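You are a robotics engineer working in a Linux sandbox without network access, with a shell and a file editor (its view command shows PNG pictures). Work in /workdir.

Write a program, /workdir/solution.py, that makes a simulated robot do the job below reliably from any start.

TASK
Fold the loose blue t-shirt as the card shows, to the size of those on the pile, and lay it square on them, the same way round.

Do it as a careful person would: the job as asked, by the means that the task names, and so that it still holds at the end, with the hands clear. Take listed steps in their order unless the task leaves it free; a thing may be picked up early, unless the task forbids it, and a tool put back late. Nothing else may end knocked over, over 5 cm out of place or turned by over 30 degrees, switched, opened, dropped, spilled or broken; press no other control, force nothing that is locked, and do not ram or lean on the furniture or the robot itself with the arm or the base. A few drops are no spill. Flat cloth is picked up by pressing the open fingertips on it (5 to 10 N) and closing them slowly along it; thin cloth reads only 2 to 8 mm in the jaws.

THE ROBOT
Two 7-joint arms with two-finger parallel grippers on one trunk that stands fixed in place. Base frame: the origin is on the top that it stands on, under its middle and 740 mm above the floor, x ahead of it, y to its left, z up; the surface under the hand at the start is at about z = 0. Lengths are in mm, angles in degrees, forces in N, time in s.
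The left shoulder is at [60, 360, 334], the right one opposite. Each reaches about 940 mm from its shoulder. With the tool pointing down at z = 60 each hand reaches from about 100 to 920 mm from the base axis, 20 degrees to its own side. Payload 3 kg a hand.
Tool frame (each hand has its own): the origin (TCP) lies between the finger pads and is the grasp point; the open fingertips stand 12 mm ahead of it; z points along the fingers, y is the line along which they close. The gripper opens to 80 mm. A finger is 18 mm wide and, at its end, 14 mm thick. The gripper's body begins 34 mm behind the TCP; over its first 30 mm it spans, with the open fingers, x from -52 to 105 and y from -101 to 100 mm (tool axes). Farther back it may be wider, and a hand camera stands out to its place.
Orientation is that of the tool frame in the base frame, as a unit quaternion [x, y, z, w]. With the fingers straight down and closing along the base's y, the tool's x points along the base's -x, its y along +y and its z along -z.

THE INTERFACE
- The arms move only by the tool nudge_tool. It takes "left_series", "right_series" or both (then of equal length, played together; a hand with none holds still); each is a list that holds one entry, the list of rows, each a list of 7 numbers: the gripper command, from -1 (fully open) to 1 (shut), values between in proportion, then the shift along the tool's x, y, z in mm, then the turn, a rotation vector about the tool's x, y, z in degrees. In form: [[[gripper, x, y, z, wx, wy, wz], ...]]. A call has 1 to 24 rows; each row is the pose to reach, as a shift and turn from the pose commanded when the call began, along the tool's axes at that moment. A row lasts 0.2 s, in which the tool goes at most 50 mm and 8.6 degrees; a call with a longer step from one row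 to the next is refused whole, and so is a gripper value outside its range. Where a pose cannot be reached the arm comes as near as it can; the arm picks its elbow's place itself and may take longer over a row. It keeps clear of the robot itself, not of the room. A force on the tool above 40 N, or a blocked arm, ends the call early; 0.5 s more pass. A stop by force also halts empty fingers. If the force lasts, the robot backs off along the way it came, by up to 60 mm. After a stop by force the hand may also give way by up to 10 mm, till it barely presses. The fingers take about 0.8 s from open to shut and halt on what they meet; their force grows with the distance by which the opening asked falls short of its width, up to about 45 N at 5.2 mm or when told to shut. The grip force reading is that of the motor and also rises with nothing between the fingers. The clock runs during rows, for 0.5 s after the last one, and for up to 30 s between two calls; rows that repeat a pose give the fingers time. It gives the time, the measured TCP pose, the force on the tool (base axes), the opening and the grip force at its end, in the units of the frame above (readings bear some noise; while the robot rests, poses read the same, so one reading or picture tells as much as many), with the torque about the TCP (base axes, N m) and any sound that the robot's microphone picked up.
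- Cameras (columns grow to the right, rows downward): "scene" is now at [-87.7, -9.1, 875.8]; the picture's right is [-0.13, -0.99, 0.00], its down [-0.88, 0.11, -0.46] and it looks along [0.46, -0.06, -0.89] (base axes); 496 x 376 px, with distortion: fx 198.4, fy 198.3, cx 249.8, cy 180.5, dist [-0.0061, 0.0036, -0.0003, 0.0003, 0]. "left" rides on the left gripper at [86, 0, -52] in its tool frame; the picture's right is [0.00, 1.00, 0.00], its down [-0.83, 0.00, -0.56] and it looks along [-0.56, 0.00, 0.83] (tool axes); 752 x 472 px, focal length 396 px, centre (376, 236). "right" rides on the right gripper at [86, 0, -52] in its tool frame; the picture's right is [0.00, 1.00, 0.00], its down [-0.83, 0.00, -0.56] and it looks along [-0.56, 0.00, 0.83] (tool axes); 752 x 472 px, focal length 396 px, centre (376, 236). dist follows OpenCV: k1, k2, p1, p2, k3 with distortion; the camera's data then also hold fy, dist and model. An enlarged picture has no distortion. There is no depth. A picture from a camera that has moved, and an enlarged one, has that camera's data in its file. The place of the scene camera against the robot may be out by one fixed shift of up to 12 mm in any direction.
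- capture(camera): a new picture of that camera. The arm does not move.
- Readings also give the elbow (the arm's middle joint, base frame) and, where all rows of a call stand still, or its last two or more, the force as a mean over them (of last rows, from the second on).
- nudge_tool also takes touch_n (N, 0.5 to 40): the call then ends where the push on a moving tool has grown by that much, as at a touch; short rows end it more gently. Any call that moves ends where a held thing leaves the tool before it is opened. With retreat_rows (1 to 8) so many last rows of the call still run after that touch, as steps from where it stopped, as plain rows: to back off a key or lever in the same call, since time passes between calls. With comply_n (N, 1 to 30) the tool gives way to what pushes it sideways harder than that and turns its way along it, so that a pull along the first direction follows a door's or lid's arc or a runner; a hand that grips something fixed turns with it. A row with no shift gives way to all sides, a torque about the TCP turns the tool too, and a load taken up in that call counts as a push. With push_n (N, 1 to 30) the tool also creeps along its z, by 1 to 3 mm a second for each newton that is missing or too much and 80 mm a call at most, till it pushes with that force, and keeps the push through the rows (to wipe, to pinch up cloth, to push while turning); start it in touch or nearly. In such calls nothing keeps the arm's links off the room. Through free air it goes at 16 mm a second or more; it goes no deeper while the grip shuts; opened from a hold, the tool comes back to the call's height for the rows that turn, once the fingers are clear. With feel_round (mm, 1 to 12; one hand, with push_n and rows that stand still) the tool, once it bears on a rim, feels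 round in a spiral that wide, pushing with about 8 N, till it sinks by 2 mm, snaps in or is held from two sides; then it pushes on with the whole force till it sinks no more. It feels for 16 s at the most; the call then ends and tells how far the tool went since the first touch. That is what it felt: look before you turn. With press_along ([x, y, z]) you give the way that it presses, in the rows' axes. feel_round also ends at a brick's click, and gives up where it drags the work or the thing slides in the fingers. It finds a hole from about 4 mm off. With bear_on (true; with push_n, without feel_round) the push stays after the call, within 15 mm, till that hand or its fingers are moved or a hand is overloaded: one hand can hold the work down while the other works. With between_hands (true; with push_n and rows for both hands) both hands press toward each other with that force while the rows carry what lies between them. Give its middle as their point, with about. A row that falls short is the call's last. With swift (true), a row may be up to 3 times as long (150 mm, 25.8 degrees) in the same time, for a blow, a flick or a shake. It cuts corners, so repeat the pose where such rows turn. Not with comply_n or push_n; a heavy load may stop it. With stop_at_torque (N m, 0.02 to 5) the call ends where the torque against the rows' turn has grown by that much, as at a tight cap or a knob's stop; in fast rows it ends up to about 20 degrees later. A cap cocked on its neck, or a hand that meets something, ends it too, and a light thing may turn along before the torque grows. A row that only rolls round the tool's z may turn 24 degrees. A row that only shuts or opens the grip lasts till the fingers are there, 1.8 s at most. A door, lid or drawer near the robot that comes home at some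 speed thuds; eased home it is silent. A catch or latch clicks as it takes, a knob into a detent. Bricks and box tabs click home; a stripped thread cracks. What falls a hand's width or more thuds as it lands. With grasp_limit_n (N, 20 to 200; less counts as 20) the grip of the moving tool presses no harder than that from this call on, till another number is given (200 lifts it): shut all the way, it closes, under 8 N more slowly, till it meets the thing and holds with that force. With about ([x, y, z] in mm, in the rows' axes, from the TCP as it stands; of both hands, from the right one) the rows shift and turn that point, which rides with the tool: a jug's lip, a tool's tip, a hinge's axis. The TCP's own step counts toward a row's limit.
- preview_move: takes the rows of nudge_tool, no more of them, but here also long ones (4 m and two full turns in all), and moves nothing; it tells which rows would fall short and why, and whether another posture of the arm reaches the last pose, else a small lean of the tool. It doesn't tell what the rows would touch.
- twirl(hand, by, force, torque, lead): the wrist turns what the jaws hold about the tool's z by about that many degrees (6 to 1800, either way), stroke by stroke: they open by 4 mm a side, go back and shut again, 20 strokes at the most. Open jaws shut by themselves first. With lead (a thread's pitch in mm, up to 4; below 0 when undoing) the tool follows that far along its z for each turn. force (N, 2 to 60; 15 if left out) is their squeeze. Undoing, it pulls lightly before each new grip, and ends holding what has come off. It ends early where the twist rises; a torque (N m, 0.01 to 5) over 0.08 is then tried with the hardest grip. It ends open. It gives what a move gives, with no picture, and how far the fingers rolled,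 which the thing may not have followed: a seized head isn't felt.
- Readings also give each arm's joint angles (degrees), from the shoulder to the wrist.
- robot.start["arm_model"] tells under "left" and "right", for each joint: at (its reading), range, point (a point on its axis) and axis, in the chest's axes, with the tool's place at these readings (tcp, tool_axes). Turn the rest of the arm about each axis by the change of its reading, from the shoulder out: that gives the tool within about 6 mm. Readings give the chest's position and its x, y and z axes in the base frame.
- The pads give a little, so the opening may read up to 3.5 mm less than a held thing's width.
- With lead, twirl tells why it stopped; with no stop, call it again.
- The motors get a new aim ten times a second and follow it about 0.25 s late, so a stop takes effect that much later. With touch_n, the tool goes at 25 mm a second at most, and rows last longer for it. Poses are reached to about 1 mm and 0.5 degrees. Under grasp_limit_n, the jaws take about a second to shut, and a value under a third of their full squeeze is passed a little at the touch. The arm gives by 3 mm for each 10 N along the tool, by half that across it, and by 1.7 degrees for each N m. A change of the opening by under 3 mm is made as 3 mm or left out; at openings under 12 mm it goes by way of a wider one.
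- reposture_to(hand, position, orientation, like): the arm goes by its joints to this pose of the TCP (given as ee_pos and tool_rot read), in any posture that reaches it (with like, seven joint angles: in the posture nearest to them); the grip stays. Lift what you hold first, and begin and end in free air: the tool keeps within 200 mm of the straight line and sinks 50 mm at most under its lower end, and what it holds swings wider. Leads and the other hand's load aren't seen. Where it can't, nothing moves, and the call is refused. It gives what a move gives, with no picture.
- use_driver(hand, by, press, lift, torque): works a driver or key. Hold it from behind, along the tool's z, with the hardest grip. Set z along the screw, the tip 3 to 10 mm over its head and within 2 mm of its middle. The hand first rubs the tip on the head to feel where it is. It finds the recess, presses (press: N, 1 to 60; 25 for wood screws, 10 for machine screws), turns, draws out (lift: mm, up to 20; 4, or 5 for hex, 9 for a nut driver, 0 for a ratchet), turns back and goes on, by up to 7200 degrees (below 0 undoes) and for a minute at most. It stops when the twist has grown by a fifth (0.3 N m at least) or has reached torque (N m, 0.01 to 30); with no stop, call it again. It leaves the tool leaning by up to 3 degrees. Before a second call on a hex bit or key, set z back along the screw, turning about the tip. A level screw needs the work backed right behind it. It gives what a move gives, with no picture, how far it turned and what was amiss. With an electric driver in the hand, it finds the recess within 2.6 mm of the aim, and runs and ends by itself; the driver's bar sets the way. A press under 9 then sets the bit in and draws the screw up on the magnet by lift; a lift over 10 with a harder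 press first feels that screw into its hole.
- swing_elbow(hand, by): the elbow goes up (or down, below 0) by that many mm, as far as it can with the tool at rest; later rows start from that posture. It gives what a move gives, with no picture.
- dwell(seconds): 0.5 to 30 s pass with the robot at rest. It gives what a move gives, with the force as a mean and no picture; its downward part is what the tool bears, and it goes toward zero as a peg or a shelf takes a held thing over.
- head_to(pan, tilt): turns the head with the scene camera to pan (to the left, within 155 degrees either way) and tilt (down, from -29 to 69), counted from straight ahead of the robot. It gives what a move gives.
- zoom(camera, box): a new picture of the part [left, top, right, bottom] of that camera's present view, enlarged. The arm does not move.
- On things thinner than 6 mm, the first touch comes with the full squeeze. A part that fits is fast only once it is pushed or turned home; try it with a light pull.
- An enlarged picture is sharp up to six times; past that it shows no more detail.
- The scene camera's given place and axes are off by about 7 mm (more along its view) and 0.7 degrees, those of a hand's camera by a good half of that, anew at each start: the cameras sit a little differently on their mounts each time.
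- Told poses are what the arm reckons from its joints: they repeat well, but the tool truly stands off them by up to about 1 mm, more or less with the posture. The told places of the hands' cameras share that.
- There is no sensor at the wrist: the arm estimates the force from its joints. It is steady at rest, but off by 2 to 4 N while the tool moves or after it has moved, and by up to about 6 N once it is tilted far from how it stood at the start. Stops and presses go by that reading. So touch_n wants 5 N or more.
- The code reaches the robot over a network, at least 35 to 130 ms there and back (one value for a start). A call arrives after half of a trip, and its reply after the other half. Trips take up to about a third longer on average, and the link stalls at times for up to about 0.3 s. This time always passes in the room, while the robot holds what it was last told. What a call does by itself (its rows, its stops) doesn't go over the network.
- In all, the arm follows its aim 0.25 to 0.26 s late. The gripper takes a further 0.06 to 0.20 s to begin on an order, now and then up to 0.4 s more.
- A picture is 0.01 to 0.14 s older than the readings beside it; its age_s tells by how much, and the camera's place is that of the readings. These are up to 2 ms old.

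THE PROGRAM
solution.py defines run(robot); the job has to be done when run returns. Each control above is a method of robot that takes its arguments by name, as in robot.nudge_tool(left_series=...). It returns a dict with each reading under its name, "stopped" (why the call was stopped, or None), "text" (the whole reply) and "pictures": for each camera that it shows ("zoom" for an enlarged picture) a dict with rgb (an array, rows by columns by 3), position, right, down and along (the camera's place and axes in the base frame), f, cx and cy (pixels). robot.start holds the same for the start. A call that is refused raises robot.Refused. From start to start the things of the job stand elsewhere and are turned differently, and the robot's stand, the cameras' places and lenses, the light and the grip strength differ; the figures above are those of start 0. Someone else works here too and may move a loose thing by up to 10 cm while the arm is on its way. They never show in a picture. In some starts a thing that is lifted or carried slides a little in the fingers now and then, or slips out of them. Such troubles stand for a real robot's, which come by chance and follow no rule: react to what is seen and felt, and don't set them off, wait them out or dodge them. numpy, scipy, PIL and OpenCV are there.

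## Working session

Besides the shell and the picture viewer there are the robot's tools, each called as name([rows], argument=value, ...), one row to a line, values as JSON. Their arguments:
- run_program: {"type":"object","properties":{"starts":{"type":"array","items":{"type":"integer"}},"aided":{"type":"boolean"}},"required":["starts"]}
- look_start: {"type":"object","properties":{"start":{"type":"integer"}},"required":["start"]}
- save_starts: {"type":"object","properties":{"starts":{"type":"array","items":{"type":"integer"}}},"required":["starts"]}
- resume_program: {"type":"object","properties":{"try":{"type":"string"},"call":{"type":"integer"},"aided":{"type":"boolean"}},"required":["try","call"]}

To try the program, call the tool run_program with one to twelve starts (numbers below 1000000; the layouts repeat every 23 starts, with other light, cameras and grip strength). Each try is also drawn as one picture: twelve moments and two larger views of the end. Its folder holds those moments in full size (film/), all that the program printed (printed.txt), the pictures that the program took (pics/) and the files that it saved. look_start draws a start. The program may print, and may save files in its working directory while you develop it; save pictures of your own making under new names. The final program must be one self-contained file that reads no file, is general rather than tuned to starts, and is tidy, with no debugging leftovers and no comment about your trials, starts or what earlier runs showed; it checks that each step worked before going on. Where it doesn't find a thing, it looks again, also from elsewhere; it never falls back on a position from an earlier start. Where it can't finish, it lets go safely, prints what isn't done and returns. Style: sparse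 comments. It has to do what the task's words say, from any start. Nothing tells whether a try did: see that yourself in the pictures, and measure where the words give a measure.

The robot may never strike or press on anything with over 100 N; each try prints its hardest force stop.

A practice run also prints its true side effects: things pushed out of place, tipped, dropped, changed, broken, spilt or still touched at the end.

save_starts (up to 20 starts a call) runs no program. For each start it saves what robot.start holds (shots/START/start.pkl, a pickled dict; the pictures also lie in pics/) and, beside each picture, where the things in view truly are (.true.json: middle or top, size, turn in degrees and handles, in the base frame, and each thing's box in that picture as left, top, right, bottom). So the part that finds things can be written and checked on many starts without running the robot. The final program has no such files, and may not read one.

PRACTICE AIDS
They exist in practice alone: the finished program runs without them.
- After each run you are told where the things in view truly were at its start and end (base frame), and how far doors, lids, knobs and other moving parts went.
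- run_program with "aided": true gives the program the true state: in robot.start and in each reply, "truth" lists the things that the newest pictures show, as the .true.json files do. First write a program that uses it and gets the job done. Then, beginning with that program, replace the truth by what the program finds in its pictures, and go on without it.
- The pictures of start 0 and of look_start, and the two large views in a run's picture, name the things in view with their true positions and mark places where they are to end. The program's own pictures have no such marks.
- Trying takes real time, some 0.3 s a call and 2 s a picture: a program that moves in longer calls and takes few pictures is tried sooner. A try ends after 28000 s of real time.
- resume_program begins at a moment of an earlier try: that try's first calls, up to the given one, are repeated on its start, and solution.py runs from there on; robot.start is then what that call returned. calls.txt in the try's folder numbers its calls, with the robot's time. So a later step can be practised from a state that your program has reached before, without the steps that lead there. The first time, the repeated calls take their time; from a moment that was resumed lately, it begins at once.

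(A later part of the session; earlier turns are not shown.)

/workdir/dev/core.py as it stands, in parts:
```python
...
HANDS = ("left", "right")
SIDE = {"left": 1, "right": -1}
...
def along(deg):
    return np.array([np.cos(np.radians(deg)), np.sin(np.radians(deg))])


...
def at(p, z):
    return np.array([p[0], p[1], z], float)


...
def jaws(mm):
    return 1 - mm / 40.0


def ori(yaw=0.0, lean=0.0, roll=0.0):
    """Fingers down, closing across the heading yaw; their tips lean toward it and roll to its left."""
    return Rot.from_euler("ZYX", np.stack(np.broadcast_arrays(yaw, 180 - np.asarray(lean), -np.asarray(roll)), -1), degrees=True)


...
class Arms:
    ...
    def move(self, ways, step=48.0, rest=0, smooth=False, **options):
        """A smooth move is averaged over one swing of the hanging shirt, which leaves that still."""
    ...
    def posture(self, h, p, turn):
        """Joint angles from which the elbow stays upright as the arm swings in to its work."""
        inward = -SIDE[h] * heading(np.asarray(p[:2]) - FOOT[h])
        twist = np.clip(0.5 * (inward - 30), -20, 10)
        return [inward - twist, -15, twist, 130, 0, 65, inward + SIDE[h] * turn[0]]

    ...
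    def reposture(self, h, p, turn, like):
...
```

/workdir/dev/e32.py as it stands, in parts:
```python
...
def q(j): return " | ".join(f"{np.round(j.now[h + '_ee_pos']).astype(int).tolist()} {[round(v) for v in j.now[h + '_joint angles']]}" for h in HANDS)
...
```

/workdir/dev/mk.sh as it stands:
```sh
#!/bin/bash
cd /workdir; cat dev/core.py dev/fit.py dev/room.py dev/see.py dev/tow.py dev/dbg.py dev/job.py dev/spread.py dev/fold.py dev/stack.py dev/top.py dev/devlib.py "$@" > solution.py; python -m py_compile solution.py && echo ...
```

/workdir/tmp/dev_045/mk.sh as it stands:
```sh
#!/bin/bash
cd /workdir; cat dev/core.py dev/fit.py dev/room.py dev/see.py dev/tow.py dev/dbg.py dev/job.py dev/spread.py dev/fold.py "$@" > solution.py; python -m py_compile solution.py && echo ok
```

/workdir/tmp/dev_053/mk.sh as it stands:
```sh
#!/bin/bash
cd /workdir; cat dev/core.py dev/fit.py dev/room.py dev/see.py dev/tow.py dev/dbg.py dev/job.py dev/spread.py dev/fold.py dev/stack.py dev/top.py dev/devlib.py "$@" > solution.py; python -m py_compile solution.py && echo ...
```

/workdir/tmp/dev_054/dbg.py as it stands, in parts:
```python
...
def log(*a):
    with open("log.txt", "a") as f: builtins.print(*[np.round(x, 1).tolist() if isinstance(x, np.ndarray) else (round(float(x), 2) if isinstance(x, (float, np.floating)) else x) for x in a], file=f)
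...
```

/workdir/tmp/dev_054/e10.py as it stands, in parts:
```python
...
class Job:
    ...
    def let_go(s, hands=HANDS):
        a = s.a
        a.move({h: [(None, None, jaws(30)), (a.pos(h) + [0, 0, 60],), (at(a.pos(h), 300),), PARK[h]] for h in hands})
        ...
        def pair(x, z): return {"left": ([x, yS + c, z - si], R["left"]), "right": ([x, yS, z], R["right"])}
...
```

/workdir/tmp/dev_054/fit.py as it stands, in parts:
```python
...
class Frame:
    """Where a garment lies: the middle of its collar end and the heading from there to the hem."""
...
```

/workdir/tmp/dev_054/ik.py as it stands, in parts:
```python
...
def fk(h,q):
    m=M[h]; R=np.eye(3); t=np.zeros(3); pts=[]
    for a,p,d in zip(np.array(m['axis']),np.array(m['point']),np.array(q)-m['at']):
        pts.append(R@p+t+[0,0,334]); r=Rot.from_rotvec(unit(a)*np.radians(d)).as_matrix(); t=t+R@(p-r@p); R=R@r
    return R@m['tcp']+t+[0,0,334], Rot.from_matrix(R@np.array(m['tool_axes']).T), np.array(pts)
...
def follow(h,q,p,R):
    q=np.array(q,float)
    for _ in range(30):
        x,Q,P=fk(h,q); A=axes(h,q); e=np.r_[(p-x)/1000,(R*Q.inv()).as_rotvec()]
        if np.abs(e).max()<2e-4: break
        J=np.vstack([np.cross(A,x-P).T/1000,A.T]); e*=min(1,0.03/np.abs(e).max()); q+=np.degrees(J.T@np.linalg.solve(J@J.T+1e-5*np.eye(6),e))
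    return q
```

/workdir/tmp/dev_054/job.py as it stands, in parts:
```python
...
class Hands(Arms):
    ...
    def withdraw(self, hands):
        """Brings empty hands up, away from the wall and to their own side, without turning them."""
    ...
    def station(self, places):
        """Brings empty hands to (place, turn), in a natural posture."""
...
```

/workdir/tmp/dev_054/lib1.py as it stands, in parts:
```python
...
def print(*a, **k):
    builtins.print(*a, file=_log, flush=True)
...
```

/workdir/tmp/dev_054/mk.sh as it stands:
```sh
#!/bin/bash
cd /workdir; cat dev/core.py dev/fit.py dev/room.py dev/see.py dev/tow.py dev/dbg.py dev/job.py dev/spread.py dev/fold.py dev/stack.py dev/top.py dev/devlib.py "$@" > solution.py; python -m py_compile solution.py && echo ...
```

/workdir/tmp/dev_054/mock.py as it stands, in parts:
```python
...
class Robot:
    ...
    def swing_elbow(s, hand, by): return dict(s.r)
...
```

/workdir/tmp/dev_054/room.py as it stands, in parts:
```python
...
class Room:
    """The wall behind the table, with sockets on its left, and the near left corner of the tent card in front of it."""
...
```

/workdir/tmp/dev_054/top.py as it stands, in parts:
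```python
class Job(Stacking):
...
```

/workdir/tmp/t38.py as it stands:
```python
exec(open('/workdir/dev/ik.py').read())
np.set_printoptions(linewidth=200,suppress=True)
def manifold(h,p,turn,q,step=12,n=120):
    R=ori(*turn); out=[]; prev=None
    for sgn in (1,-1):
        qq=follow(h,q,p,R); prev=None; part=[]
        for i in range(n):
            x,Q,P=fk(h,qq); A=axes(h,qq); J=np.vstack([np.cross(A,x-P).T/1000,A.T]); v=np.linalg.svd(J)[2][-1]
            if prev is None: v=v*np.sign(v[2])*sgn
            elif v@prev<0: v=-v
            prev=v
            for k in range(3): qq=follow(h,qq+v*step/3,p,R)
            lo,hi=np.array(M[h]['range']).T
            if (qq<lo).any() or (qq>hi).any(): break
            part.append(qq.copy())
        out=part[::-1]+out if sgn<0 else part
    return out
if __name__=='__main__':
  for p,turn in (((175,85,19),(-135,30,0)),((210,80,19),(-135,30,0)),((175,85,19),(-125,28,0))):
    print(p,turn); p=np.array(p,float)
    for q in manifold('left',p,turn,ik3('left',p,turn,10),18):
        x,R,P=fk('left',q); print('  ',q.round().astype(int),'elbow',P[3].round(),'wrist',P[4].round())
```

```bash
cd /workdir; cat > tmp/t41.py <<'E'
__name__='x'; exec(open('/workdir/tmp/t38.py').read())
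def path(h,q,ways,show=True):
    a=ways[0]; q=follow(h,q,np.array(a[:3],float),ori(*a[3:])); out=[]
    for b in ways[1:]:
        for t in np.linspace(0,1,7)[1:]:
            w=np.array(a)*(1-t)+np.array(b)*t; q=follow(h,q,w[:3],ori(*w[3:]))
        P=fk(h,q)[2]; a=b; out.append(q.copy())
        if show: print('   ',b,q.round().astype(int),'elbow',P[3].round(),'wrist',P[4].round())
    return out
if len(sys.argv)>1:
  for x,y,L in ((170,88,450),(210,80,410)):
    path('left',[-79,58,98,161,-38,49,-74],[(300,120,190,-135,30,0),(x+60,y,104,-135,30,0),(x,y,41,-135,30,0),(x,y,19,-135,30,0),(x+.14*L,y,65,-115,24,-8),(x+.45*L,y,100,-85,14,-10),(x+.72*L,y,115,-55,14,-10),(x+L,y,32,-37,18,-8)]);print()
  x,y,L=210,-70,410
  path('right',[33,-17,0,161,40,50,-132],[(300,-120,190,135,30,0),(x+60,y,104,135,30,0),(x,y,41,135,30,0),(x,y,19,135,30,0),(x+.14*L,y,65,115,24,8),(x+.45*L,y,100,85,14,10),(x+.72*L,y,115,55,14,10),(x+L,y,32,37,18,8)]);print()
E
python tmp/t41.py 1; ls runs/057_start0/film
```

```text
    (230, 88, 104, -135, 30, 0) [-58  45  77 167 -49  23 -66] elbow [255. 518. 543.] wrist [268. 240. 265.]
    (170, 88, 41, -135, 30, 0) [-16  34  41 168 -59  -7 -55] elbow [296. 371. 559.] wrist [223. 243. 195.]
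    (170, 88, 19, -135, 30, 0) [ -3  36  30 167 -56 -13 -57] elbow [306. 331. 547.] wrist [220. 243. 174.]
    (233.0, 88, 65, -115, 24, -8) [-39  35  62 166 -48  10 -47] elbow [271. 436. 571.] wrist [261. 231. 236.]
    (372.5, 88, 100, -85, 14, -10) [-45  31  70 153 -33  22 -32] elbow [246. 435. 592.] wrist [352. 211. 287.]
    (494.0, 88, 115, -55, 14, -10) [-33  30  57 139 -26  20 -13] elbow [262. 410. 586.] wrist [431. 206. 295.]
    (620, 88, 32, -37, 18, -8) [ -9  45  29 118 -31  10   3] elbow [337. 362. 507.] wrist [523. 203. 199.]

    (270, 80, 104, -135, 30, 0) [-56  48  76 161 -47  27 -69] elbow [267. 522. 528.] wrist [305. 231. 267.]
    (210, 80, 41, -135, 30, 0) [-29  41  50 164 -60   5 -58] elbow [308. 427. 536.] wrist [259. 234. 197.]
    (210, 80, 19, -135, 30, 0) [-20  42  41 161 -63   0 -56] elbow [321. 398. 526.] wrist [261. 235. 174.]
    (267.4, 80, 65, -115, 24, -8) [-40  39  63 161 -47  15 -50] elbow [281. 450. 557.] wrist [292. 222. 238.]
    (394.5, 80, 100, -85, 14, -10) [-41  32  67 149 -33  24 -32] elbow [257. 432. 584.] wrist [374. 202. 288.]
    (505.2, 80, 115, -55, 14, -10) [-31  31  56 137 -26  21 -13] elbow [270. 407. 580.] wrist [442. 199. 295.]
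    (620, 80, 32, -37, 18, -8) [ -8  45  29 117 -32  10   4] elbow [338. 357. 505.] wrist [524. 196. 199.]

    (270, -70, 104, 135, 30, 0) [  42    1    6  158   60   35 -142] elbow [ 120. -296.  649.] wrist [ 262. -139.  318.]
    (210, -70, 41, 135, 30, 0) [  46   12   12  159   85   27 -160] elbow [ 148. -244.  627.] wrist [ 211. -113.  262.]
    (210, -70, 19, 135, 30, 0) [  46   17   12  156   90   26 -166] elbow [ 166. -225.  612.] wrist [ 216. -106.  241.]
    (267.4, -70, 65, 115, 24, 8) [  46    9    6  157   67   26 -129] elbow [ 143. -262.  634.] wrist [ 247. -120.  283.]
    (394.5, -70, 100, 85, 14, 10) [ 45  10  -5 147  42  27 -85] elbow [ 162. -269.  631.] wrist [ 339. -126.  311.]
    (505.2, -70, 115, 55, 14, 10) [ 44  17 -11 134  44  26 -62] elbow [ 195. -252.  611.] wrist [ 419. -123.  316.]
    (620, -70, 32, 37, 18, 8) [ 38  40  -8 113  56  18 -59] elbow [ 277. -207.  524.] wrist [ 505. -100.  223.]

00_35s.png
01_48s.png
02_58s.png
03_80s.png
04_92s.png
05_104s.png
06_117s.png
07_134s.png
08_151s.png
09_182s.png
10_203s.png
11_216s.png
```

```bash
cd /workdir; cat > tmp/t42.py <<'E'
exec(open('/workdir/tmp/t41.py').read())
def run(h,q0,ready,x,y,hd,lean,mid,endx=620):
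    s=SIDE[h]; d=along(hd); P=np.array([x,y]); L=(endx-x)/d[0]
    W=lambda t,z,yaw,l,r=0:(*(P+t*d),z,hd-s*yaw,l,-s*r)
    ways=[ready,W(60,104,135,lean),W(0,41,135,lean),W(0,19,135,lean)]+[W(t*L,*a) for t,*a in mid]
    return np.array(path(h,q0,ways,False))
for lean in (12,18,24):
  ready=(300,120,190,-135,lean,0)
  for j5 in (-45,-60,-72):
    p=np.array(ready[:3],float); lo,hi=np.array(M['left']['range']).T
    q0=least_squares(lambda q:np.r_[fk('left',q)[0]-p,200*(fk('left',q)[1]*ori(*ready[3:]).inv()).as_rotvec(),q[4]-j5],[-65,55,85,160,j5,45,-60]).x
    print('lean',lean,'ready',q0.round(),fk('left',q0)[2][3].round())
    for x,y,hd in ((158,88,0),(185,100,10),(200,65,-8),(220,80,0)):
        Q=run('left',q0,ready,x,y,hd,lean,[(.14,65,118,12),(.45,100,85,6),(.72,115,55,12),(1,32,37,18)])
        print('    ',x,y,hd,'j4',Q[:,3].round().astype(int),'j5',Q[:,4].round().astype(int),'j6',Q[:,5].round().astype(int),'j2',Q[:,1].max().round(), 'wrist end',fk('left',Q[-1])[2][4].round())
E
python tmp/t42.py
```

```text
lean 12 ready [-79.  48. 109. 162. -45.  49. -63.] [176. 557. 567.]
     158 88 0 j4 [169 170 169 168 155 141 117] j5 [-51 -57 -47 -53 -35 -34 -44] j6 [ 20  -9 -15   1  17  16   8] j2 42.0 wrist end [525. 198. 203.]
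     185 100 10 j4 [170 171 170 169 158 146 123] j5 [-52 -50 -40 -54 -36 -36 -50] j6 [ 19 -11 -17  -2  15  14   4] j2 38.0 wrist end [517. 277. 205.]
     200 65 -8 j4 [159 161 157 159 145 131 109] j5 [-49 -67 -77 -54 -39 -36 -43] j6 [27  9  7 12 23 21 14] j2 47.0 wrist end [534. 125. 203.]
     220 80 0 j4 [161 162 158 161 149 137 116] j5 [-50 -68 -80 -55 -38 -36 -46] j6 [26  7  5  9 21 18  9] j2 42.0 wrist end [527. 192. 204.]
lean 12 ready [-73.  65. 102. 160. -60.  63. -52.] [219. 603. 484.]
     158 88 0 j4 [165 165 163 163 150 136 112] j5 [ -78 -100 -106  -93  -78  -77  -89] j6 [46 40 40 39 46 43 37] j2 65.0 wrist end [552. 210. 208.]
     185 100 10 j4 [166 165 163 164 153 140 119] j5 [ -80 -102 -108  -95  -79  -80  -94] j6 [45 40 40 39 46 42 37] j2 63.0 wrist end [541. 289. 210.]
     200 65 -8 j4 [156 159 157 155 141 127 104] j5 [-74 -91 -96 -86 -75 -74 -84] j6 [49 42 42 42 49 45 38] j2 67.0 wrist end [559. 135. 206.]
     220 80 0 j4 [158 159 157 157 144 132 112] j5 [-75 -93 -98 -88 -76 -77 -89] j6 [49 42 41 42 48 44 37] j2 65.0 wrist end [553. 202. 208.]
lean 12 ready [-68.  87.  99. 159. -72.  82. -45.] [252. 622. 366.]
     158 88 0 j4 [165 167 165 164 149 135 114] j5 [ -91 -108 -112 -103  -94  -97 -110] j6 [72 67 66 68 76 73 64] j2 94.0 wrist end [545. 208. 207.]
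     185 100 10 j4 [166 167 165 166 153 140 121] j5 [ -92 -110 -114 -105  -94  -98 -112] j6 [71 67 66 68 76 73 65] j2 93.0 wrist end [532. 285. 208.]
     200 65 -8 j4 [155 159 158 156 140 126 105] j5 [ -87 -101 -105  -98  -92  -95 -107] j6 [73 68 67 69 76 73 63] j2 95.0 wrist end [556. 134. 205.]
     220 80 0 j4 [157 160 159 157 144 132 113] j5 [ -88 -103 -106  -99  -93  -96 -110] j6 [73 68 66 69 76 73 64] j2 94.0 wrist end [546. 201. 207.]
lean 18 ready [-79.  53. 104. 162. -45.  50. -65.] [186. 579. 541.]
     158 88 0 j4 [169 166 167 167 155 141 117] j5 [-56 -75 -59 -60 -39 -38 -49] j6 [ 22 -14 -20   2  18  17   9] j2 43.0 wrist end [529. 201. 204.]
     185 100 10 j4 [170 169 169 168 158 145 123] j5 [-57 -64 -52 -62 -40 -39 -54] j6 [ 20 -17 -22  -1  16  14   6] j2 39.0 wrist end [521. 279. 206.]
     200 65 -8 j4 [158 160 157 158 145 131 108] j5 [-53 -70 -78 -61 -45 -42 -50] j6 [30 13 10 15 25 23 16] j2 49.0 wrist end [540. 128. 203.]
     220 80 0 j4 [160 161 157 160 148 136 115] j5 [-53 -73 -82 -62 -44 -42 -53] j6 [28  9  7 12 23 20 11] j2 44.0 wrist end [533. 195. 205.]
lean 18 ready [-74.  71.  99. 160. -60.  64. -55.] [221. 620. 449.]
     158 88 0 j4 [165 165 163 163 150 135 113] j5 [ -80 -103 -108  -96  -82  -83  -95] j6 [48 42 42 46 53 50 44] j2 71.0 wrist end [552. 210. 208.]
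     185 100 10 j4 [167 166 163 165 153 140 119] j5 [ -82 -105 -110  -98  -83  -85  -99] j6 [46 42 42 46 53 50 44] j2 70.0 wrist end [540. 289. 210.]
     200 65 -8 j4 [156 159 157 155 141 127 104] j5 [-74 -92 -96 -89 -79 -79 -89] j6 [52 44 44 48 54 50 43] j2 72.0 wrist end [560. 135. 206.]
     220 80 0 j4 [157 159 157 157 144 132 112] j5 [-76 -94 -98 -90 -80 -81 -94] j6 [51 44 43 47 54 50 43] j2 70.0 wrist end [552. 202. 208.]
lean 18 ready [-70.  93.  96. 158. -72.  83. -47.] [244. 630. 326.]
     158 88 0 j4 [165 167 165 165 149 136 114] j5 [ -92 -110 -114 -105  -97 -101 -114] j6 [73 68 66 74 83 80 70] j2 101.0 wrist end [542. 207. 206.]
     185 100 10 j4 [166 168 166 166 153 140 121] j5 [ -93 -112 -116 -107  -98 -102 -116] j6 [72 67 66 74 83 80 71] j2 101.0 wrist end [529. 284. 207.]
     200 65 -8 j4 [155 159 158 156 140 126 105] j5 [ -87 -102 -105 -100  -95  -99 -111] j6 [75 70 68 74 81 78 68] j2 101.0 wrist end [553. 133. 205.]
     220 80 0 j4 [157 160 159 158 144 132 113] j5 [ -88 -103 -107 -101  -96 -100 -114] j6 [75 69 67 74 82 79 69] j2 100.0 wrist end [543. 200. 206.]
lean 24 ready [-78.  59. 100. 161. -45.  51. -67.] [194. 599. 511.]
     158 88 0 j4 [168 161 158 165 154 140 115] j5 [ -60 -100 -110  -70  -47  -44  -57] j6 [24 -1  5  6 21 19 12] j2 44.0 wrist end [535. 204. 205.]
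     185 100 10 j4 [169 160 158 166 157 145 121] j5 [ -61 -110 -116  -76  -48  -46  -64] j6 [21  2  8  5 19 17  9] j2 45.0 wrist end [529. 284. 207.]
     200 65 -8 j4 [158 160 157 157 144 130 107] j5 [-55 -72 -78 -67 -51 -48 -57] j6 [34 17 15 19 28 26 19] j2 51.0 wrist end [546. 130. 204.]
     220 80 0 j4 [159 160 157 159 148 136 114] j5 [-56 -75 -82 -68 -51 -48 -61] j6 [31 13 11 16 26 22 14] j2 49.0 wrist end [539. 198. 206.]
lean 24 ready [-75.  77.  96. 159. -60.  66. -57.] [221. 634. 411.]
     158 88 0 j4 [165 165 163 164 149 135 113] j5 [ -81 -104 -108  -98  -86  -88 -100] j6 [50 44 44 54 61 58 51] j2 79.0 wrist end [550. 210. 208.]
     185 100 10 j4 [167 166 164 165 152 140 119] j5 [ -83 -107 -111 -100  -87  -90 -103] j6 [48 44 43 54 61 58 51] j2 78.0 wrist end [538. 288. 209.]
     200 65 -8 j4 [155 158 156 155 140 126 104] j5 [-74 -91 -95 -91 -82 -84 -94] j6 [55 47 46 53 60 56 48] j2 78.0 wrist end [559. 135. 206.]
     220 80 0 j4 [157 159 157 157 144 132 112] j5 [-76 -94 -98 -93 -84 -86 -98] j6 [53 46 45 53 60 56 49] j2 77.0 wrist end [551. 202. 208.]
lean 24 ready [-72. 100.  94. 157. -72.  85. -49.] [234. 632. 285.]
     158 88 0 j4 [165 167 165 165 150 136 115] j5 [ -92 -111 -114 -108 -100 -105 -119] j6 [75 69 67 81 90 87 77] j2 109.0 wrist end [538. 206. 205.]
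     185 100 10 j4 [167 168 166 166 153 141 122] j5 [ -94 -113 -117 -110 -101 -106 -121] j6 [74 68 66 81 90 88 78] j2 109.0 wrist end [525. 282. 207.]
     200 65 -8 j4 [154 159 157 156 140 127 106] j5 [ -87 -101 -104 -102  -98 -103 -116] j6 [78 72 70 80 87 84 73] j2 107.0 wrist end [551. 132. 205.]
     220 80 0 j4 [156 160 159 158 144 132 114] j5 [ -88 -103 -106 -104  -99 -104 -118] j6 [77 71 69 80 88 85 75] j2 107.0 wrist end [540. 198. 206.]
```

```bash
cd /workdir; cat > tmp/t43.py <<'E'
exec(open('/workdir/tmp/t42.py').read().split('for lean in')[0])
for lean,mid in ((30,[(.14,65,118,24,8),(.45,100,85,10,6),(.72,115,55,12),(1,32,37,18)]),(30,[(.14,65,118,24),(.45,100,85,12),(.72,115,55,12),(1,32,37,18)]),(24,[(.14,65,118,20),(.45,100,85,12),(.72,115,55,12),(1,32,37,18)])):
  ready=(300,-120,190,135,lean,0)
  for j3 in (-10,10):
    q0=ik3('right',np.array(ready[:3],float),ready[3:],j3)
    print('lean',lean,mid[0],'ready',q0.round())
    for x,y,hd in ((158,-88,0),(178,-112,-8),(220,-70,10),(220,-80,0)):
        Q=run('right',q0,ready,x,y,hd,lean,mid)
        print('    ',x,y,hd,'j3',Q[:,2].round().astype(int),'j4',Q[:,3].round().astype(int),'j5',Q[:,4].round().astype(int),'j6',Q[:,5].round().astype(int),'j7',Q[:,6].min().round())
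p=np.array([300,120,190.])
for j5 in (-50,-54): print(least_squares(lambda q:np.r_[fk('left',q)[0]-p,200*(fk('left',q)[1]*ori(-135,18).inv()).as_rotvec(),q[4]-j5],[-65,55,85,160,j5,45,-60]).x.round())
E
python tmp/t43.py
```

```text
lean 30 (0.14, 65, 118, 24, 8) ready [  44.  -17.  -10.  161.   37.   48. -129.]
     158 -88 0 j3 [ -4   2   2  -3 -15 -23 -14] j4 [166 164 162 163 154 141 116] j5 [ 67  99 104  74  38  36  55] j6 [32 28 28 26 21 16 11] j7 -173.0
     178 -112 -8 j3 [ -8  -2  -2  -7 -17 -24 -12] j4 [169 166 164 165 158 146 121] j5 [ 69 103 108  78  39  37  61] j6 [31 28 30 26 19 14  8] j7 -175.0
     220 -70 10 j3 [ -6   0   1  -6 -18 -24 -17] j4 [154 157 155 153 142 130 107] j5 [52 73 78 56 35 38 52] j6 [40 31 30 32 28 23 18] j7 -165.0
     220 -80 0 j3 [ -7  -1   0  -6 -18 -25 -16] j4 [158 159 157 157 148 137 115] j5 [59 84 89 64 38 38 57] j6 [36 30 29 29 24 19 12] j7 -167.0
lean 30 (0.14, 65, 118, 24, 8) ready [  24.  -17.   10.  161.   43.   52. -133.]
     158 -88 0 j3 [18 23 22 18  6 -6 -2] j4 [166 164 161 163 154 142 118] j5 [ 69  98 104  72  33  24  35] j6 [34 25 23 25 20 14  6] j7 -175.0
     178 -112 -8 j3 [15 20 19 16  5 -5  1] j4 [169 166 163 166 158 147 125] j5 [ 71 103 108  77  36  25  38] j6 [33 25 25 24 18 12  2] j7 -177.0
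     220 -70 10 j3 [16 21 21 14  0 -9 -6] j4 [154 158 155 154 143 131 109] j5 [50 69 73 51 28 25 35] j6 [38 27 24 29 26 20 13] j7 -162.0
     220 -80 0 j3 [15 21 20 14  1 -9 -4] j4 [158 159 157 157 149 138 117] j5 [58 82 86 61 31 26 38] j6 [36 26 24 27 22 16  7] j7 -166.0
lean 30 (0.14, 65, 118, 24) ready [  44.  -17.  -10.  161.   37.   48. -129.]
     158 -88 0 j3 [ -4   2   2  -1 -13 -25 -15] j4 [166 164 162 163 156 141 115] j5 [ 67  99 104  94  46  38  57] j6 [32 28 28 20 12 17 12] j7 -173.0
     178 -112 -8 j3 [ -8  -2  -2  -4 -15 -26 -13] j4 [169 166 164 165 160 146 121] j5 [ 69 103 108  99  49  38  63] j6 [31 28 30 20 11 14  9] j7 -175.0
     220 -70 10 j3 [ -6   0   1  -2 -16 -25 -18] j4 [154 157 155 155 145 130 106] j5 [52 73 78 72 42 38 53] j6 [40 31 30 25 19 23 18] j7 -165.0
     220 -80 0 j3 [ -7  -1   0  -3 -16 -26 -17] j4 [158 159 157 158 151 137 115] j5 [59 84 89 82 44 39 58] j6 [36 30 29 22 15 19 13] j7 -167.0
lean 30 (0.14, 65, 118, 24) ready [  24.  -17.   10.  161.   43.   52. -133.]
     158 -88 0 j3 [18 23 22 21  7 -8 -3] j4 [166 164 161 163 157 142 118] j5 [ 69  98 104  94  40  26  38] j6 [34 25 23 18 11 14  7] j7 -175.0
     178 -112 -8 j3 [15 20 19 18  7 -8  0] j4 [169 166 163 165 160 147 124] j5 [ 71 103 108  99  46  26  41] j6 [33 25 25 19 10 12  3] j7 -177.0
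     220 -70 10 j3 [ 16  21  21  19   1 -11  -7] j4 [154 158 155 156 146 131 108] j5 [50 69 73 68 33 27 37] j6 [38 27 24 22 16 20 13] j7 -162.0
     220 -80 0 j3 [ 15  21  20  18   2 -11  -5] j4 [158 159 157 158 151 138 117] j5 [58 82 86 80 37 27 40] j6 [36 26 24 19 13 16  8] j7 -166.0
lean 24 (0.14, 65, 118, 20) ready [  46.  -19.  -10.  163.   30.   44. -122.]
     158 -88 0 j3 [ -5   1   0  -3 -17 -27 -17] j4 [168 164 161 163 156 140 115] j5 [ 62  99 106  90  47  40  60] j6 [26 22 22 16 12 17 13] j7 -169.0
     178 -112 -8 j3 [ -9  -3  -4  -7 -19 -29 -16] j4 [171 166 163 165 160 146 121] j5 [ 63 104 110  96  50  40  66] j6 [25 22 23 16 11 15 11] j7 -171.0
     220 -70 10 j3 [ -7   0   1  -4 -17 -26 -19] j4 [156 158 156 156 145 130 106] j5 [48 73 78 68 42 39 54] j6 [34 25 24 21 19 23 18] j7 -162.0
     220 -80 0 j3 [ -8  -1   0  -4 -18 -28 -18] j4 [160 159 157 158 150 137 114] j5 [54 84 90 78 45 40 59] j6 [30 23 23 19 15 19 14] j7 -163.0
lean 24 (0.14, 65, 118, 20) ready [  27.  -19.   10.  162.   38.   47. -127.]
     158 -88 0 j3 [ 18  23  22  20   5 -10  -4] j4 [167 164 160 163 157 142 118] j5 [ 65  99 106  90  41  27  40] j6 [28 18 17 14 11 14  7] j7 -172.0
     178 -112 -8 j3 [ 14  20  18  17   4 -10  -1] j4 [170 165 162 165 160 147 124] j5 [ 67 104 111  95  46  28  44] j6 [28 19 18 15 10 12  3] j7 -175.0
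     220 -70 10 j3 [ 15  22  22  18   0 -11  -8] j4 [156 159 156 157 146 131 108] j5 [46 68 73 64 33 27 38] j6 [33 21 18 18 17 20 13] j7 -159.0
     220 -80 0 j3 [ 14  21  21  18   1 -12  -6] j4 [160 160 157 159 151 138 117] j5 [54 81 87 75 37 28 42] j6 [30 19 17 16 13 16  8] j7 -163.0
[-77.  58. 102. 161. -50.  54. -62.]
[-76.  63. 101. 161. -54.  57. -59.]
```

```bash
cd /workdir; cp tmp/dev_054/core.py dev/core.py; cat > tmp/t43.py <<'E'
exec(open('/workdir/tmp/t42.py').read().split('for lean in')[0])
mid=[(.14,65,118,20),(.45,100,85,10),(.72,115,55,12),(1,32,37,18)]
p=np.array([310,120,190.])
for h,j5 in (('left',-50),('left',-55),('right',0)):
    s=SIDE[h]; ready=(310,120*s,190,-135*s,26,0)
    q0=least_squares(lambda q:np.r_[fk('left',q)[0]-p,200*(fk('left',q)[1]*ori(-135,26).inv()).as_rotvec(),q[4]-j5],[-65,55,85,160,j5,45,-60]).x if s>0 else ik3('right',np.array(ready[:3],float),ready[3:],-8)
    print(h,q0.round())
    for x,y,hd in ((158,88,0),(178,112,8),(220,70,-10),(220,80,0)):
        Q=run(h,q0,ready,x,y*s,hd*s,26,mid)
        print('    ',x,y,hd,'j2',Q[:,1].max().round(),'j4',Q[:,3].round().astype(int),'j5',Q[:,4].round().astype(int),'j6',Q[:,5].round().astype(int),'j7',Q[:,6].min().round())
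E
sed -i 's/W(60,104/W(70,104/' tmp/t42.py; python tmp/t43.py
cat > dev/e32.py <<'E'


SPREAD_TRIES = 12
def q(j): return " | ".join(f"{np.round(j.now[h + '_ee_pos']).astype(int).tolist()} {[round(v) for v in j.now[h + '_joint angles']]} {j.now[h + '_wrist_force'][0]:.0f}" for h in HANDS)
NEW = [(.14,65,118,20),(.45,100,85,10),(.72,115,55,12),(1,32,37,18)]
LIKE = {"left": [-75, 70, 97, 158, -53, 60, -62], "right": [43, -16, -8, 160, 32, 47, -125]}
def run(robot):
    j = Job(robot); j.room = Room(682, Frame((400, -420), 0))
    for x, y, span, hd in ((170, 0, 175, 0), (175, 0, 158, 0), (210, 5, 150, 0), (205, 3, 185, 10), (190, -20, 180, -8), (158, 0, 175, 0), (185, 25, 170, 5)):
      try:
        log("CASE", x, y, span, hd)
        P = pair(x, y, 19, span, hd); d = at(along(hd), 0)
        turn = lambda h, yaw, lean: (hd - SIDE[h] * yaw, lean)
        j.station({"left": ([380, 70, 620], (0, -27)), "right": ([360, -420, 430], (0, 0))}); log(" station", j.now["t"], q(j))
        for h in HANDS:
            j.reposture(h, [310, SIDE[h] * 120, 190], (-135 * SIDE[h], 26), LIKE[h])
        log(" ready", j.now["t"], q(j))
        j.move({h: (P[h] + 70 * d + [0, 0, 85], turn(h, 135, 26)) for h in HANDS})
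        j.move({h: [(P[h] + [0, 0, z], None, jaws(40)) for z in (22, 0)] for h in HANDS}); log(" down", q(j))
        j.move({h: (None, None, jaws(4)) for h in HANDS})
        L = 621 - max(p[0] for p in P.values())
        for part in (NEW[:2], NEW[2:]):
            ok = j.move({h: [(at(P[h] + t * L * d, z), turn(h, *a)) for t, z, *a in part] for h in HANDS}, step=45); log(" roll", ok, q(j))
        j.let_go()
        j.withdraw(HANDS); log(" away", q(j))
      except Trouble as t: log("TROUBLE", t)
E
dev/mk.sh dev/e32.py
```

```text
left [-76.  66.  96. 159. -50.  56. -65.]
     158 88 0 j2 59.0 j4 [165 164 161 163 152 136 113] j5 [ -69  -99 -105  -94  -75  -70  -83] j6 [34 23 24 25 34 35 30] j7 -50.0
     178 112 8 j2 60.0 j4 [168 166 163 166 155 141 119] j5 [ -70 -104 -110  -98  -78  -74  -89] j6 [34 24 25 26 35 35 31] j7 -49.0
     220 70 -10 j2 63.0 j4 [152 157 155 155 141 127 104] j5 [-60 -78 -82 -78 -69 -65 -75] j6 [45 33 31 31 37 37 30] j7 -65.0
     220 80 0 j2 60.0 j4 [157 159 157 158 146 133 112] j5 [-63 -85 -90 -84 -71 -68 -81] j6 [40 27 26 27 35 34 28] j7 -57.0
left [-75.  72.  95. 158. -55.  61. -61.]
     158 88 0 j2 70.0 j4 [165 165 162 164 151 135 112] j5 [ -75 -101 -106  -98  -84  -82  -94] j6 [43 35 35 39 48 48 42] j7 -47.0
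     178 112 8 j2 70.0 j4 [168 167 164 167 155 140 119] j5 [ -77 -105 -110 -101  -86  -84  -98] j6 [42 35 36 39 49 49 43] j7 -46.0
     220 70 -10 j2 71.0 j4 [151 157 155 154 140 125 103] j5 [-66 -83 -87 -84 -78 -76 -86] j6 [52 42 40 42 48 47 40] j7 -62.0
     220 80 0 j2 69.0 j4 [156 159 157 158 145 132 112] j5 [-70 -90 -94 -90 -81 -79 -92] j6 [47 37 36 39 47 47 40] j7 -54.0
right [  43.  -17.   -8.  161.   33.   46. -126.]
     158 88 0 j2 40.0 j4 [166 164 161 163 156 141 116] j5 [ 63  99 105  90  38  36  55] j6 [29 23 23 16 13 16 11] j7 -171.0
     178 112 8 j2 37.0 j4 [169 166 163 165 160 146 121] j5 [ 64 104 110  95  40  37  61] j6 [28 24 25 16 11 14  8] j7 -173.0
     220 70 -10 j2 45.0 j4 [154 158 155 156 145 130 107] j5 [48 72 78 67 36 37 51] j6 [36 27 25 21 19 22 17] j7 -163.0
     220 80 0 j2 41.0 j4 [158 159 157 158 151 137 115] j5 [54 84 89 77 37 38 56] j6 [33 25 24 18 16 19 12] j7 -164.0
ok
```

resume_program(try="055_start0", call=20)

```text
start 0: the program ran to its end; ended at 215 s after 76 calls; force stops 4, the hardest at 62 N; side effects: crew shirt on the floor; picture: runs/058_start0/film.png
truly, at the start (base frame, mm): blue t-shirt middle [185.0, -132.0, 26.0], its own corners (two of the hem, then the upper outer ends) [[127.0, -147.0, 6.0], [159.0, -104.0, 2.0], [190.0, -166.0, 1.0], [203.0, 13.0, 7.0]], the middle of its top edge [229.0, -99.0, 2.0], 21% lying open; folding card middle [467.0, -567.0, 133.0], turned -100.0 degrees; folded blue t-shirt middle [20.0, -588.0, 10.0], turned -93.0 degrees
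truly, at the end (base frame, mm):
```

```bash
cd /workdir; sed 's/, /,/g' $(ls -d runs/058*)/log.txt | cut -c1-200
```

```text
CASE 170 0 175 0
 station 40.0 [381,70,620] [30,-1,3,75,18,127,41] 0 | [360,-420,429] [-10,-47,-1,145,0,82,-11] -1
 ready 45.5 [461,134,314] [0,27,32,92,-1,121,13] 1 | [310,-120,190] [42,-17,-7,161,34,46,-126] 1
52.2 STOP stopped in row 3 (left hand): the arm was blocked (arm near the other arm); the commanded pose is now the measured one
52.2 SHORT left [184.5,84.3,54.2,-135.0,26.5,0.6] aim [170.0,87.5,19.0,-135.0,26.0,0.0] [-16.2,25.3,75.4,166.5,69.5,1.4,-147.9] 
52.2 SHORT right [181.6,-87.0,51.3,134.9,25.9,0.0] aim [170.0,-87.5,19.0,135.0,26.0,0.0] [59.5,6.6,5.5,164.1,90.0,23.6,-158.0] 
 down [184,84,54] [-16,25,75,166,70,1,-148] 0 | [182,-87,51] [60,7,6,164,90,24,-158] 2
 roll True [373,88,100] [11,7,30,157,18,11,-62] -0 | [373,-88,101] [56,6,-11,156,35,13,-74] -1
 roll True [622,88,32] [22,38,5,120,8,4,-20] -0 | [621,-88,33] [43,40,-12,116,53,11,-54] -3
 away [422,129,380] [26,-32,6,148,7,46,-10] -0 | [422,-131,380] [60,-36,-26,148,-20,48,10] -0
CASE 175 0 158 0
 station 64.1 [380,70,620] [20,-1,13,76,18,127,41] 0 | [360,-421,430] [33,-57,-30,144,-24,89,16] 0
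 ready 72.3 [310,120,190] [-75,69,96,158,-53,59,-63] 1 | [310,-120,190] [42,-17,-8,161,33,46,-125] 2
 down [175,78,18] [-51,78,56,161,-105,44,-31] 1 | [174,-79,19] [62,15,5,159,100,23,-168] 0
 roll True [376,79,100] [-55,70,80,148,-88,58,7] 0 | [376,-80,100] [59,7,-13,154,36,14,-74] -1
 roll True [621,79,32] [-40,80,68,112,-100,51,39] -1 | [621,-80,31] [45,41,-14,115,54,12,-53] -5
 away [422,130,380] [-74,69,124,143,-62,78,41] -1 | [422,-130,380] [64,-37,-29,148,-23,49,12] -0
CASE 210 5 150 0
 station 90.8 [380,70,620] [28,-1,6,76,18,127,41] 0 | [360,-420,430] [35,-57,-31,144,-26,90,17] -1
 ready 99.2 [310,120,190] [-75,70,96,158,-53,59,-63] 1 | [310,-120,190] [43,-17,-8,161,33,46,-125] 1
 down [210,80,18] [-44,66,55,157,-94,31,-36] 0 | [210,-70,19] [57,17,4,156,91,24,-164] 0
 roll True [395,80,100] [-50,52,76,146,-77,42,2] -0 | [396,-70,100] [59,10,-14,150,36,15,-75] -1
107.4 STOP stopped in row 8 (right hand): the force on the tool passed its limit at 40 N (the readings are from after the stop) (ha
 roll False [621,85,31] [-31,63,55,112,-87,35,39] -2 | [620,-74,31] [46,41,-15,114,54,12,-53] -2
 away [424,130,382] [-85,56,128,144,-50,66,33] -1 | [422,-131,381] [63,-37,-29,148,-22,49,12] -2
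CASE 205 3 185 10
 station 116.8 [380,70,620] [11,-1,22,75,18,128,41] -0 | [361,-420,431] [36,-57,-31,143,-26,90,17] 0
 ready 124.5 [310,120,190] [-76,70,96,158,-53,59,-62] 1 | [310,-120,190] [43,-17,-9,161,33,46,-126] 1
 down [189,94,18] [-16,45,63,170,41,-20,-127] 0 | [221,-88,18] [53,16,4,157,78,26,-165] 0
 roll True [367,125,100] [-5,4,44,162,23,8,-59] -1 | [399,-56,100] [57,11,-13,148,35,18,-83] -2
134.8 STOP stopped in row 8 (right hand): the force on the tool passed its limit at 62 N (the readings are from after the stop); th
134.8 SHORT right [606.4,-17.2,35.4,47.4,17.4,0.7] aim [614.9,-18.6,32.0,47.0,18.0,0.0] [50.3,42.1,-15.5,111.0,52.0,16.6,-56.1] 
 roll False [577,164,35] [14,32,5,134,0,-3,-9] 0 | [606,-17,35] [50,42,-16,111,52,17,-56] -5
 away [422,164,381] [17,-36,11,150,9,49,-6] -0 | [422,-131,379] [60,-36,-27,148,-16,49,-4] -0
CASE 190 -20 180 -8
 station 142.1 [381,70,620] [13,-1,20,75,18,128,41] 0 | [361,-421,429] [30,-55,-28,144,-23,88,13] -0
 ready 149.7 [310,120,190] [-76,69,96,158,-53,59,-63] -0 | [310,-120,190] [43,-17,-8,161,33,46,-125] 0
 down [202,69,19] [-41,66,57,156,-89,34,-44] 1 | [178,-109,19] [63,14,1,163,110,24,-172] -1
 roll True [389,43,100] [-43,54,75,143,-75,43,-4] 1 | [364,-136,100] [53,2,-12,162,39,10,-74] -2
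157.8 STOP stopped in row 8 (left hand): the force on the tool passed its limit at 40 N (the readings are from after the stop); the
157.8 SHORT left [609.3,12.8,38.1,-45.6,17.3,-0.2] aim [616.9,10.9,32.0,-45.0,18.0,0.0] [-22.3,64.2,55.2,107.2,-81.8,36.4,32.5] 
157.8 SHORT right [584.4,-166.9,37.3,30.0,16.9,0.1] aim [591.9,-167.4,32.0,29.0,18.0,0.0] [35.8,33.0,-8.5,127.5,59.8,5.6,-59.6] 
 roll False [609,13,38] [-22,64,55,107,-82,36,32] -0 | [584,-167,37] [36,33,-8,128,60,6,-60] -0
 away [424,130,380] [-84,57,127,144,-49,66,23] 0 | [421,-168,379] [55,-39,-25,150,-21,51,14] -1
CASE 158 0 175 0
 station 167.5 [380,70,619] [34,-1,-1,76,18,127,42] 1 | [360,-421,430] [32,-56,-29,144,-24,88,14] 0
 ready 176.1 [311,120,190] [-76,69,96,158,-53,59,-63] 1 | [310,-120,190] [43,-17,-9,161,33,46,-126] 0
 down [159,88,19] [-9,40,60,171,30,-16,-120] -1 | [158,-88,18] [65,15,4,161,106,23,-171] -0
 roll True [366,88,100] [3,7,38,158,16,10,-60] 0 | [367,-88,100] [58,6,-12,156,36,13,-75] -0
 roll True [621,87,32] [19,39,6,120,3,4,-16] -0 | [621,-88,32] [43,40,-12,116,53,11,-53] -6
 away [422,131,380] [21,-33,10,149,11,46,-13] -1 | [422,-130,380] [60,-36,-26,148,-20,48,11] -2
CASE 185 25 170 5
 station 193.6 [380,70,620] [14,-1,19,75,18,127,41] 0 | [360,-420,430] [33,-56,-30,144,-24,89,16] -0
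 ready 201.1 [310,120,190] [-76,69,96,158,-53,59,-63] 0 | [310,-120,190] [44,-17,-9,161,33,46,-125] -0
 down [178,110,19] [-18,43,64,172,43,-18,-132] 0 | [193,-60,19] [59,17,5,156,89,24,-164] -1
 roll True [370,127,100] [-10,4,48,162,23,9,-65] 0 | [385,-44,100] [62,11,-15,149,35,16,-76] -1
211.2 STOP stopped in row 8 (right hand): the force on the tool passed its limit at 40 N (the readings are from after the stop); th
 roll False [598,148,36] [12,34,8,129,-1,0,-14] -1 | [613,-22,36] [51,42,-16,111,49,15,-49] -3
 away [421,147,379] [13,-36,16,150,14,48,-13] -1 | [422,-131,380] [61,-36,-28,147,-18,49,3] -1
```

```bash
cd /workdir; head -8 runs/058_start0/trace.txt | cut -c1-420; grep -n "" runs/058_start0/calls.txt | sed -n 20,28p | cut -c1-300
```

```text
39.2 w1 n2 {} l [380.5, 69.9, 620.0] e[0.0, -0.0, 0.0, 0.0, 0.0, 0.0] q[30, -1, 3, 75, 18, 127, 42] w79.9 g0.0 F[0.5, 0.5, -0.2] | r [360.3, -419.9, 430.6] e[0.0, 0.0, 1.0, 0.0, -0.0, 0.0] q[-10, -47, -1, 145, 0, 82, -11] w79.9 g0.2 F[-0.8, -0.4, -2.5]
40.0 repost right [360.2, -419.9, 429.4] q[-10, -47, -1, 145, 0, 82, -11] None
42.0 repost left [461.1, 134.8, 313.4] q[0, 27, 32, 92, -1, 121, 12] stopped (left hand): the arm was blocked; the commanded pose is now the measured one
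45.5 repost right [310.1, -119.5, 190.2] q[42, -17, -7, 161, 34, 46, -126] None
49.4 w6 n17 {} l [240.6, 86.2, 104.2] e[1.0, -1.0, 0.0, -0.0, -0.0, 1.0] q[38, -4, 15, 165, 63, 30, -140] w79.9 g0.1 F[0.4, 1.3, -0.2] | r [240.2, -87.4, 103.6] e[0.0, 0.0, -0.0, -0.0, -0.0, 0.0] q[54, -4, -1, 165, 61, 30, -139] w79.9 g0.1 F[0.9, 0.9, 0.2]
52.2 w7 n3 {} l [184.5, 84.3, 54.2] e[14.0, -3.0, 35.0, 0.0, 1.0, 1.0] q[-16, 25, 75, 166, 70, 1, -148] w39.9 g0.1 F[0.3, 0.7, -0.1] | r [181.6, -87.0, 51.3] e[12.0, 0.0, 32.0, -0.0, -0.0, 0.0] q[60, 7, 6, 164, 90, 24, -158] w39.9 g0.1 F[1.6, 0.0, -0.4]
53.5 w8 n1 {} l [184.7, 84.3, 54.1] e[0.0, 0.0, -0.0, 0.0, -0.0, -0.0] q[-15, 24, 74, 166, 69, 3, -146] w4.0 g0.2 F[-0.2, 0.8, -0.6] | r [181.7, -87.0, 51.4] e[0.0, 0.0, 0.0, 0.0, 0.0, 0.0] q[60, 7, 6, 164, 90, 24, -158] w4.0 g0.1 F[1.7, -0.1, -0.2]
56.0 w9 n8 {} l [373.1, 88.1, 100.1] e[0.0, 1.0, 0.0, 0.0, -0.0, -0.0] q[11, 7, 30, 157, 18, 11, -62] w4.0 g0.0 F[-0.1, 0.6, 0.0] | r [373.3, -87.9, 101.1] e[0.0, -0.0, 1.0, -0.0, -0.0, 0.0] q[56, 6, -11, 156, 35, 13, -74] w4.0 g0.0 F[-0.8, -1.2, -0.2]
20:20 38.2 s dwell
21:21 39.2 s nudge_tool
22:22 40.0 s reposture_to
23:23 42.0 s reposture_to
24:24 45.5 s reposture_to
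25:25 49.4 s nudge_tool
26:26 52.2 s nudge_tool
27:27 53.5 s nudge_tool
28:28 56.0 s nudge_tool
```

```bash
cd /workdir
cat > dev/e33.py <<'E'


SPREAD_TRIES = 12
def q(j): return " | ".join(f"{np.round(j.now[h + '_ee_pos']).astype(int).tolist()} {[round(v) for v in j.now[h + '_joint angles']]} {j.now[h + '_elbow']}" for h in HANDS)
def run(robot):
    j = Job(robot); j.room = Room(682, Frame((400, -420), 0))
    cases = [{"left": ([291.3, 85.1, 80.1], (-104.5, 17.9), [149.8, 93.1, -80.5, 161.6, 116.2, 97.7, -115.4]), "right": ([306.7, -91.6, 82.7], (101.5, 18), [118.2, 12.7, -64.3, 158.2, 83.2, 24.6, -125.5])},
             {"left": ([591.6, 167.4, 159.0], (-27.2, 18.8), [3.8, 32.3, 21.1, 98.9, 163.5, -32.7, -174.6])},
             {"right": ([245.7, -95.3, 162.1], (117.6, 17.9), [-35.5, 36.1, 93.6, 146.0, 140.3, -33.1, -208.6])},
             {"right": ([245.8, -165.1, 193.1], (114.8, 24.7), [-31.8, -98.5, 71.4, 173.8, 89.8, 119.0, -134.7])}]
    for c in cases:
      for way in ("repost", "swing"):
        j.station({"left": ([380, 70, 620], (0, -27)), "right": ([360, -420, 430], (0, 0))}); log("station", j.now["t"], q(j))
        for h, a in c.items(): j.reposture(h, *a)
        log("STUCK", q(j))
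        for h in c:
            if way == "swing":
                j.now = robot.swing_elbow(hand=h, by=300); log(" swung", j.now["text"][:200].replace("\n", " / "), q(j))
            else:
                p = [350, SIDE[h] * 200, 400]; j.reposture(h, p, (0, 0), j.posture(h, p, (0, 0))); log(" repost", q(j))
E
dev/mk.sh dev/e33.py
```

```text
ok
```

resume_program(try="055_start0", call=20)

```text
start 0: the program ran to its end; ended at 134 s after 34 calls; force stops 0; side effects: crew shirt on the floor; picture: runs/059_start0/film.png
truly, at the start (base frame, mm): blue t-shirt middle [185.0, -132.0, 26.0], its own corners (two of the hem, then the upper outer ends) [[127.0, -147.0, 6.0], [159.0, -104.0, 2.0], [190.0, -166.0, 1.0], [203.0, 13.0, 7.0]], the middle of its top edge [229.0, -99.0, 2.0], 21% lying open; folding card middle [467.0, -567.0, 133.0], turned -100.0 degrees; folded blue t-shirt middle [20.0, -588.0, 10.0], turned -93.0 degrees
truly, at the end (base frame, mm):
```

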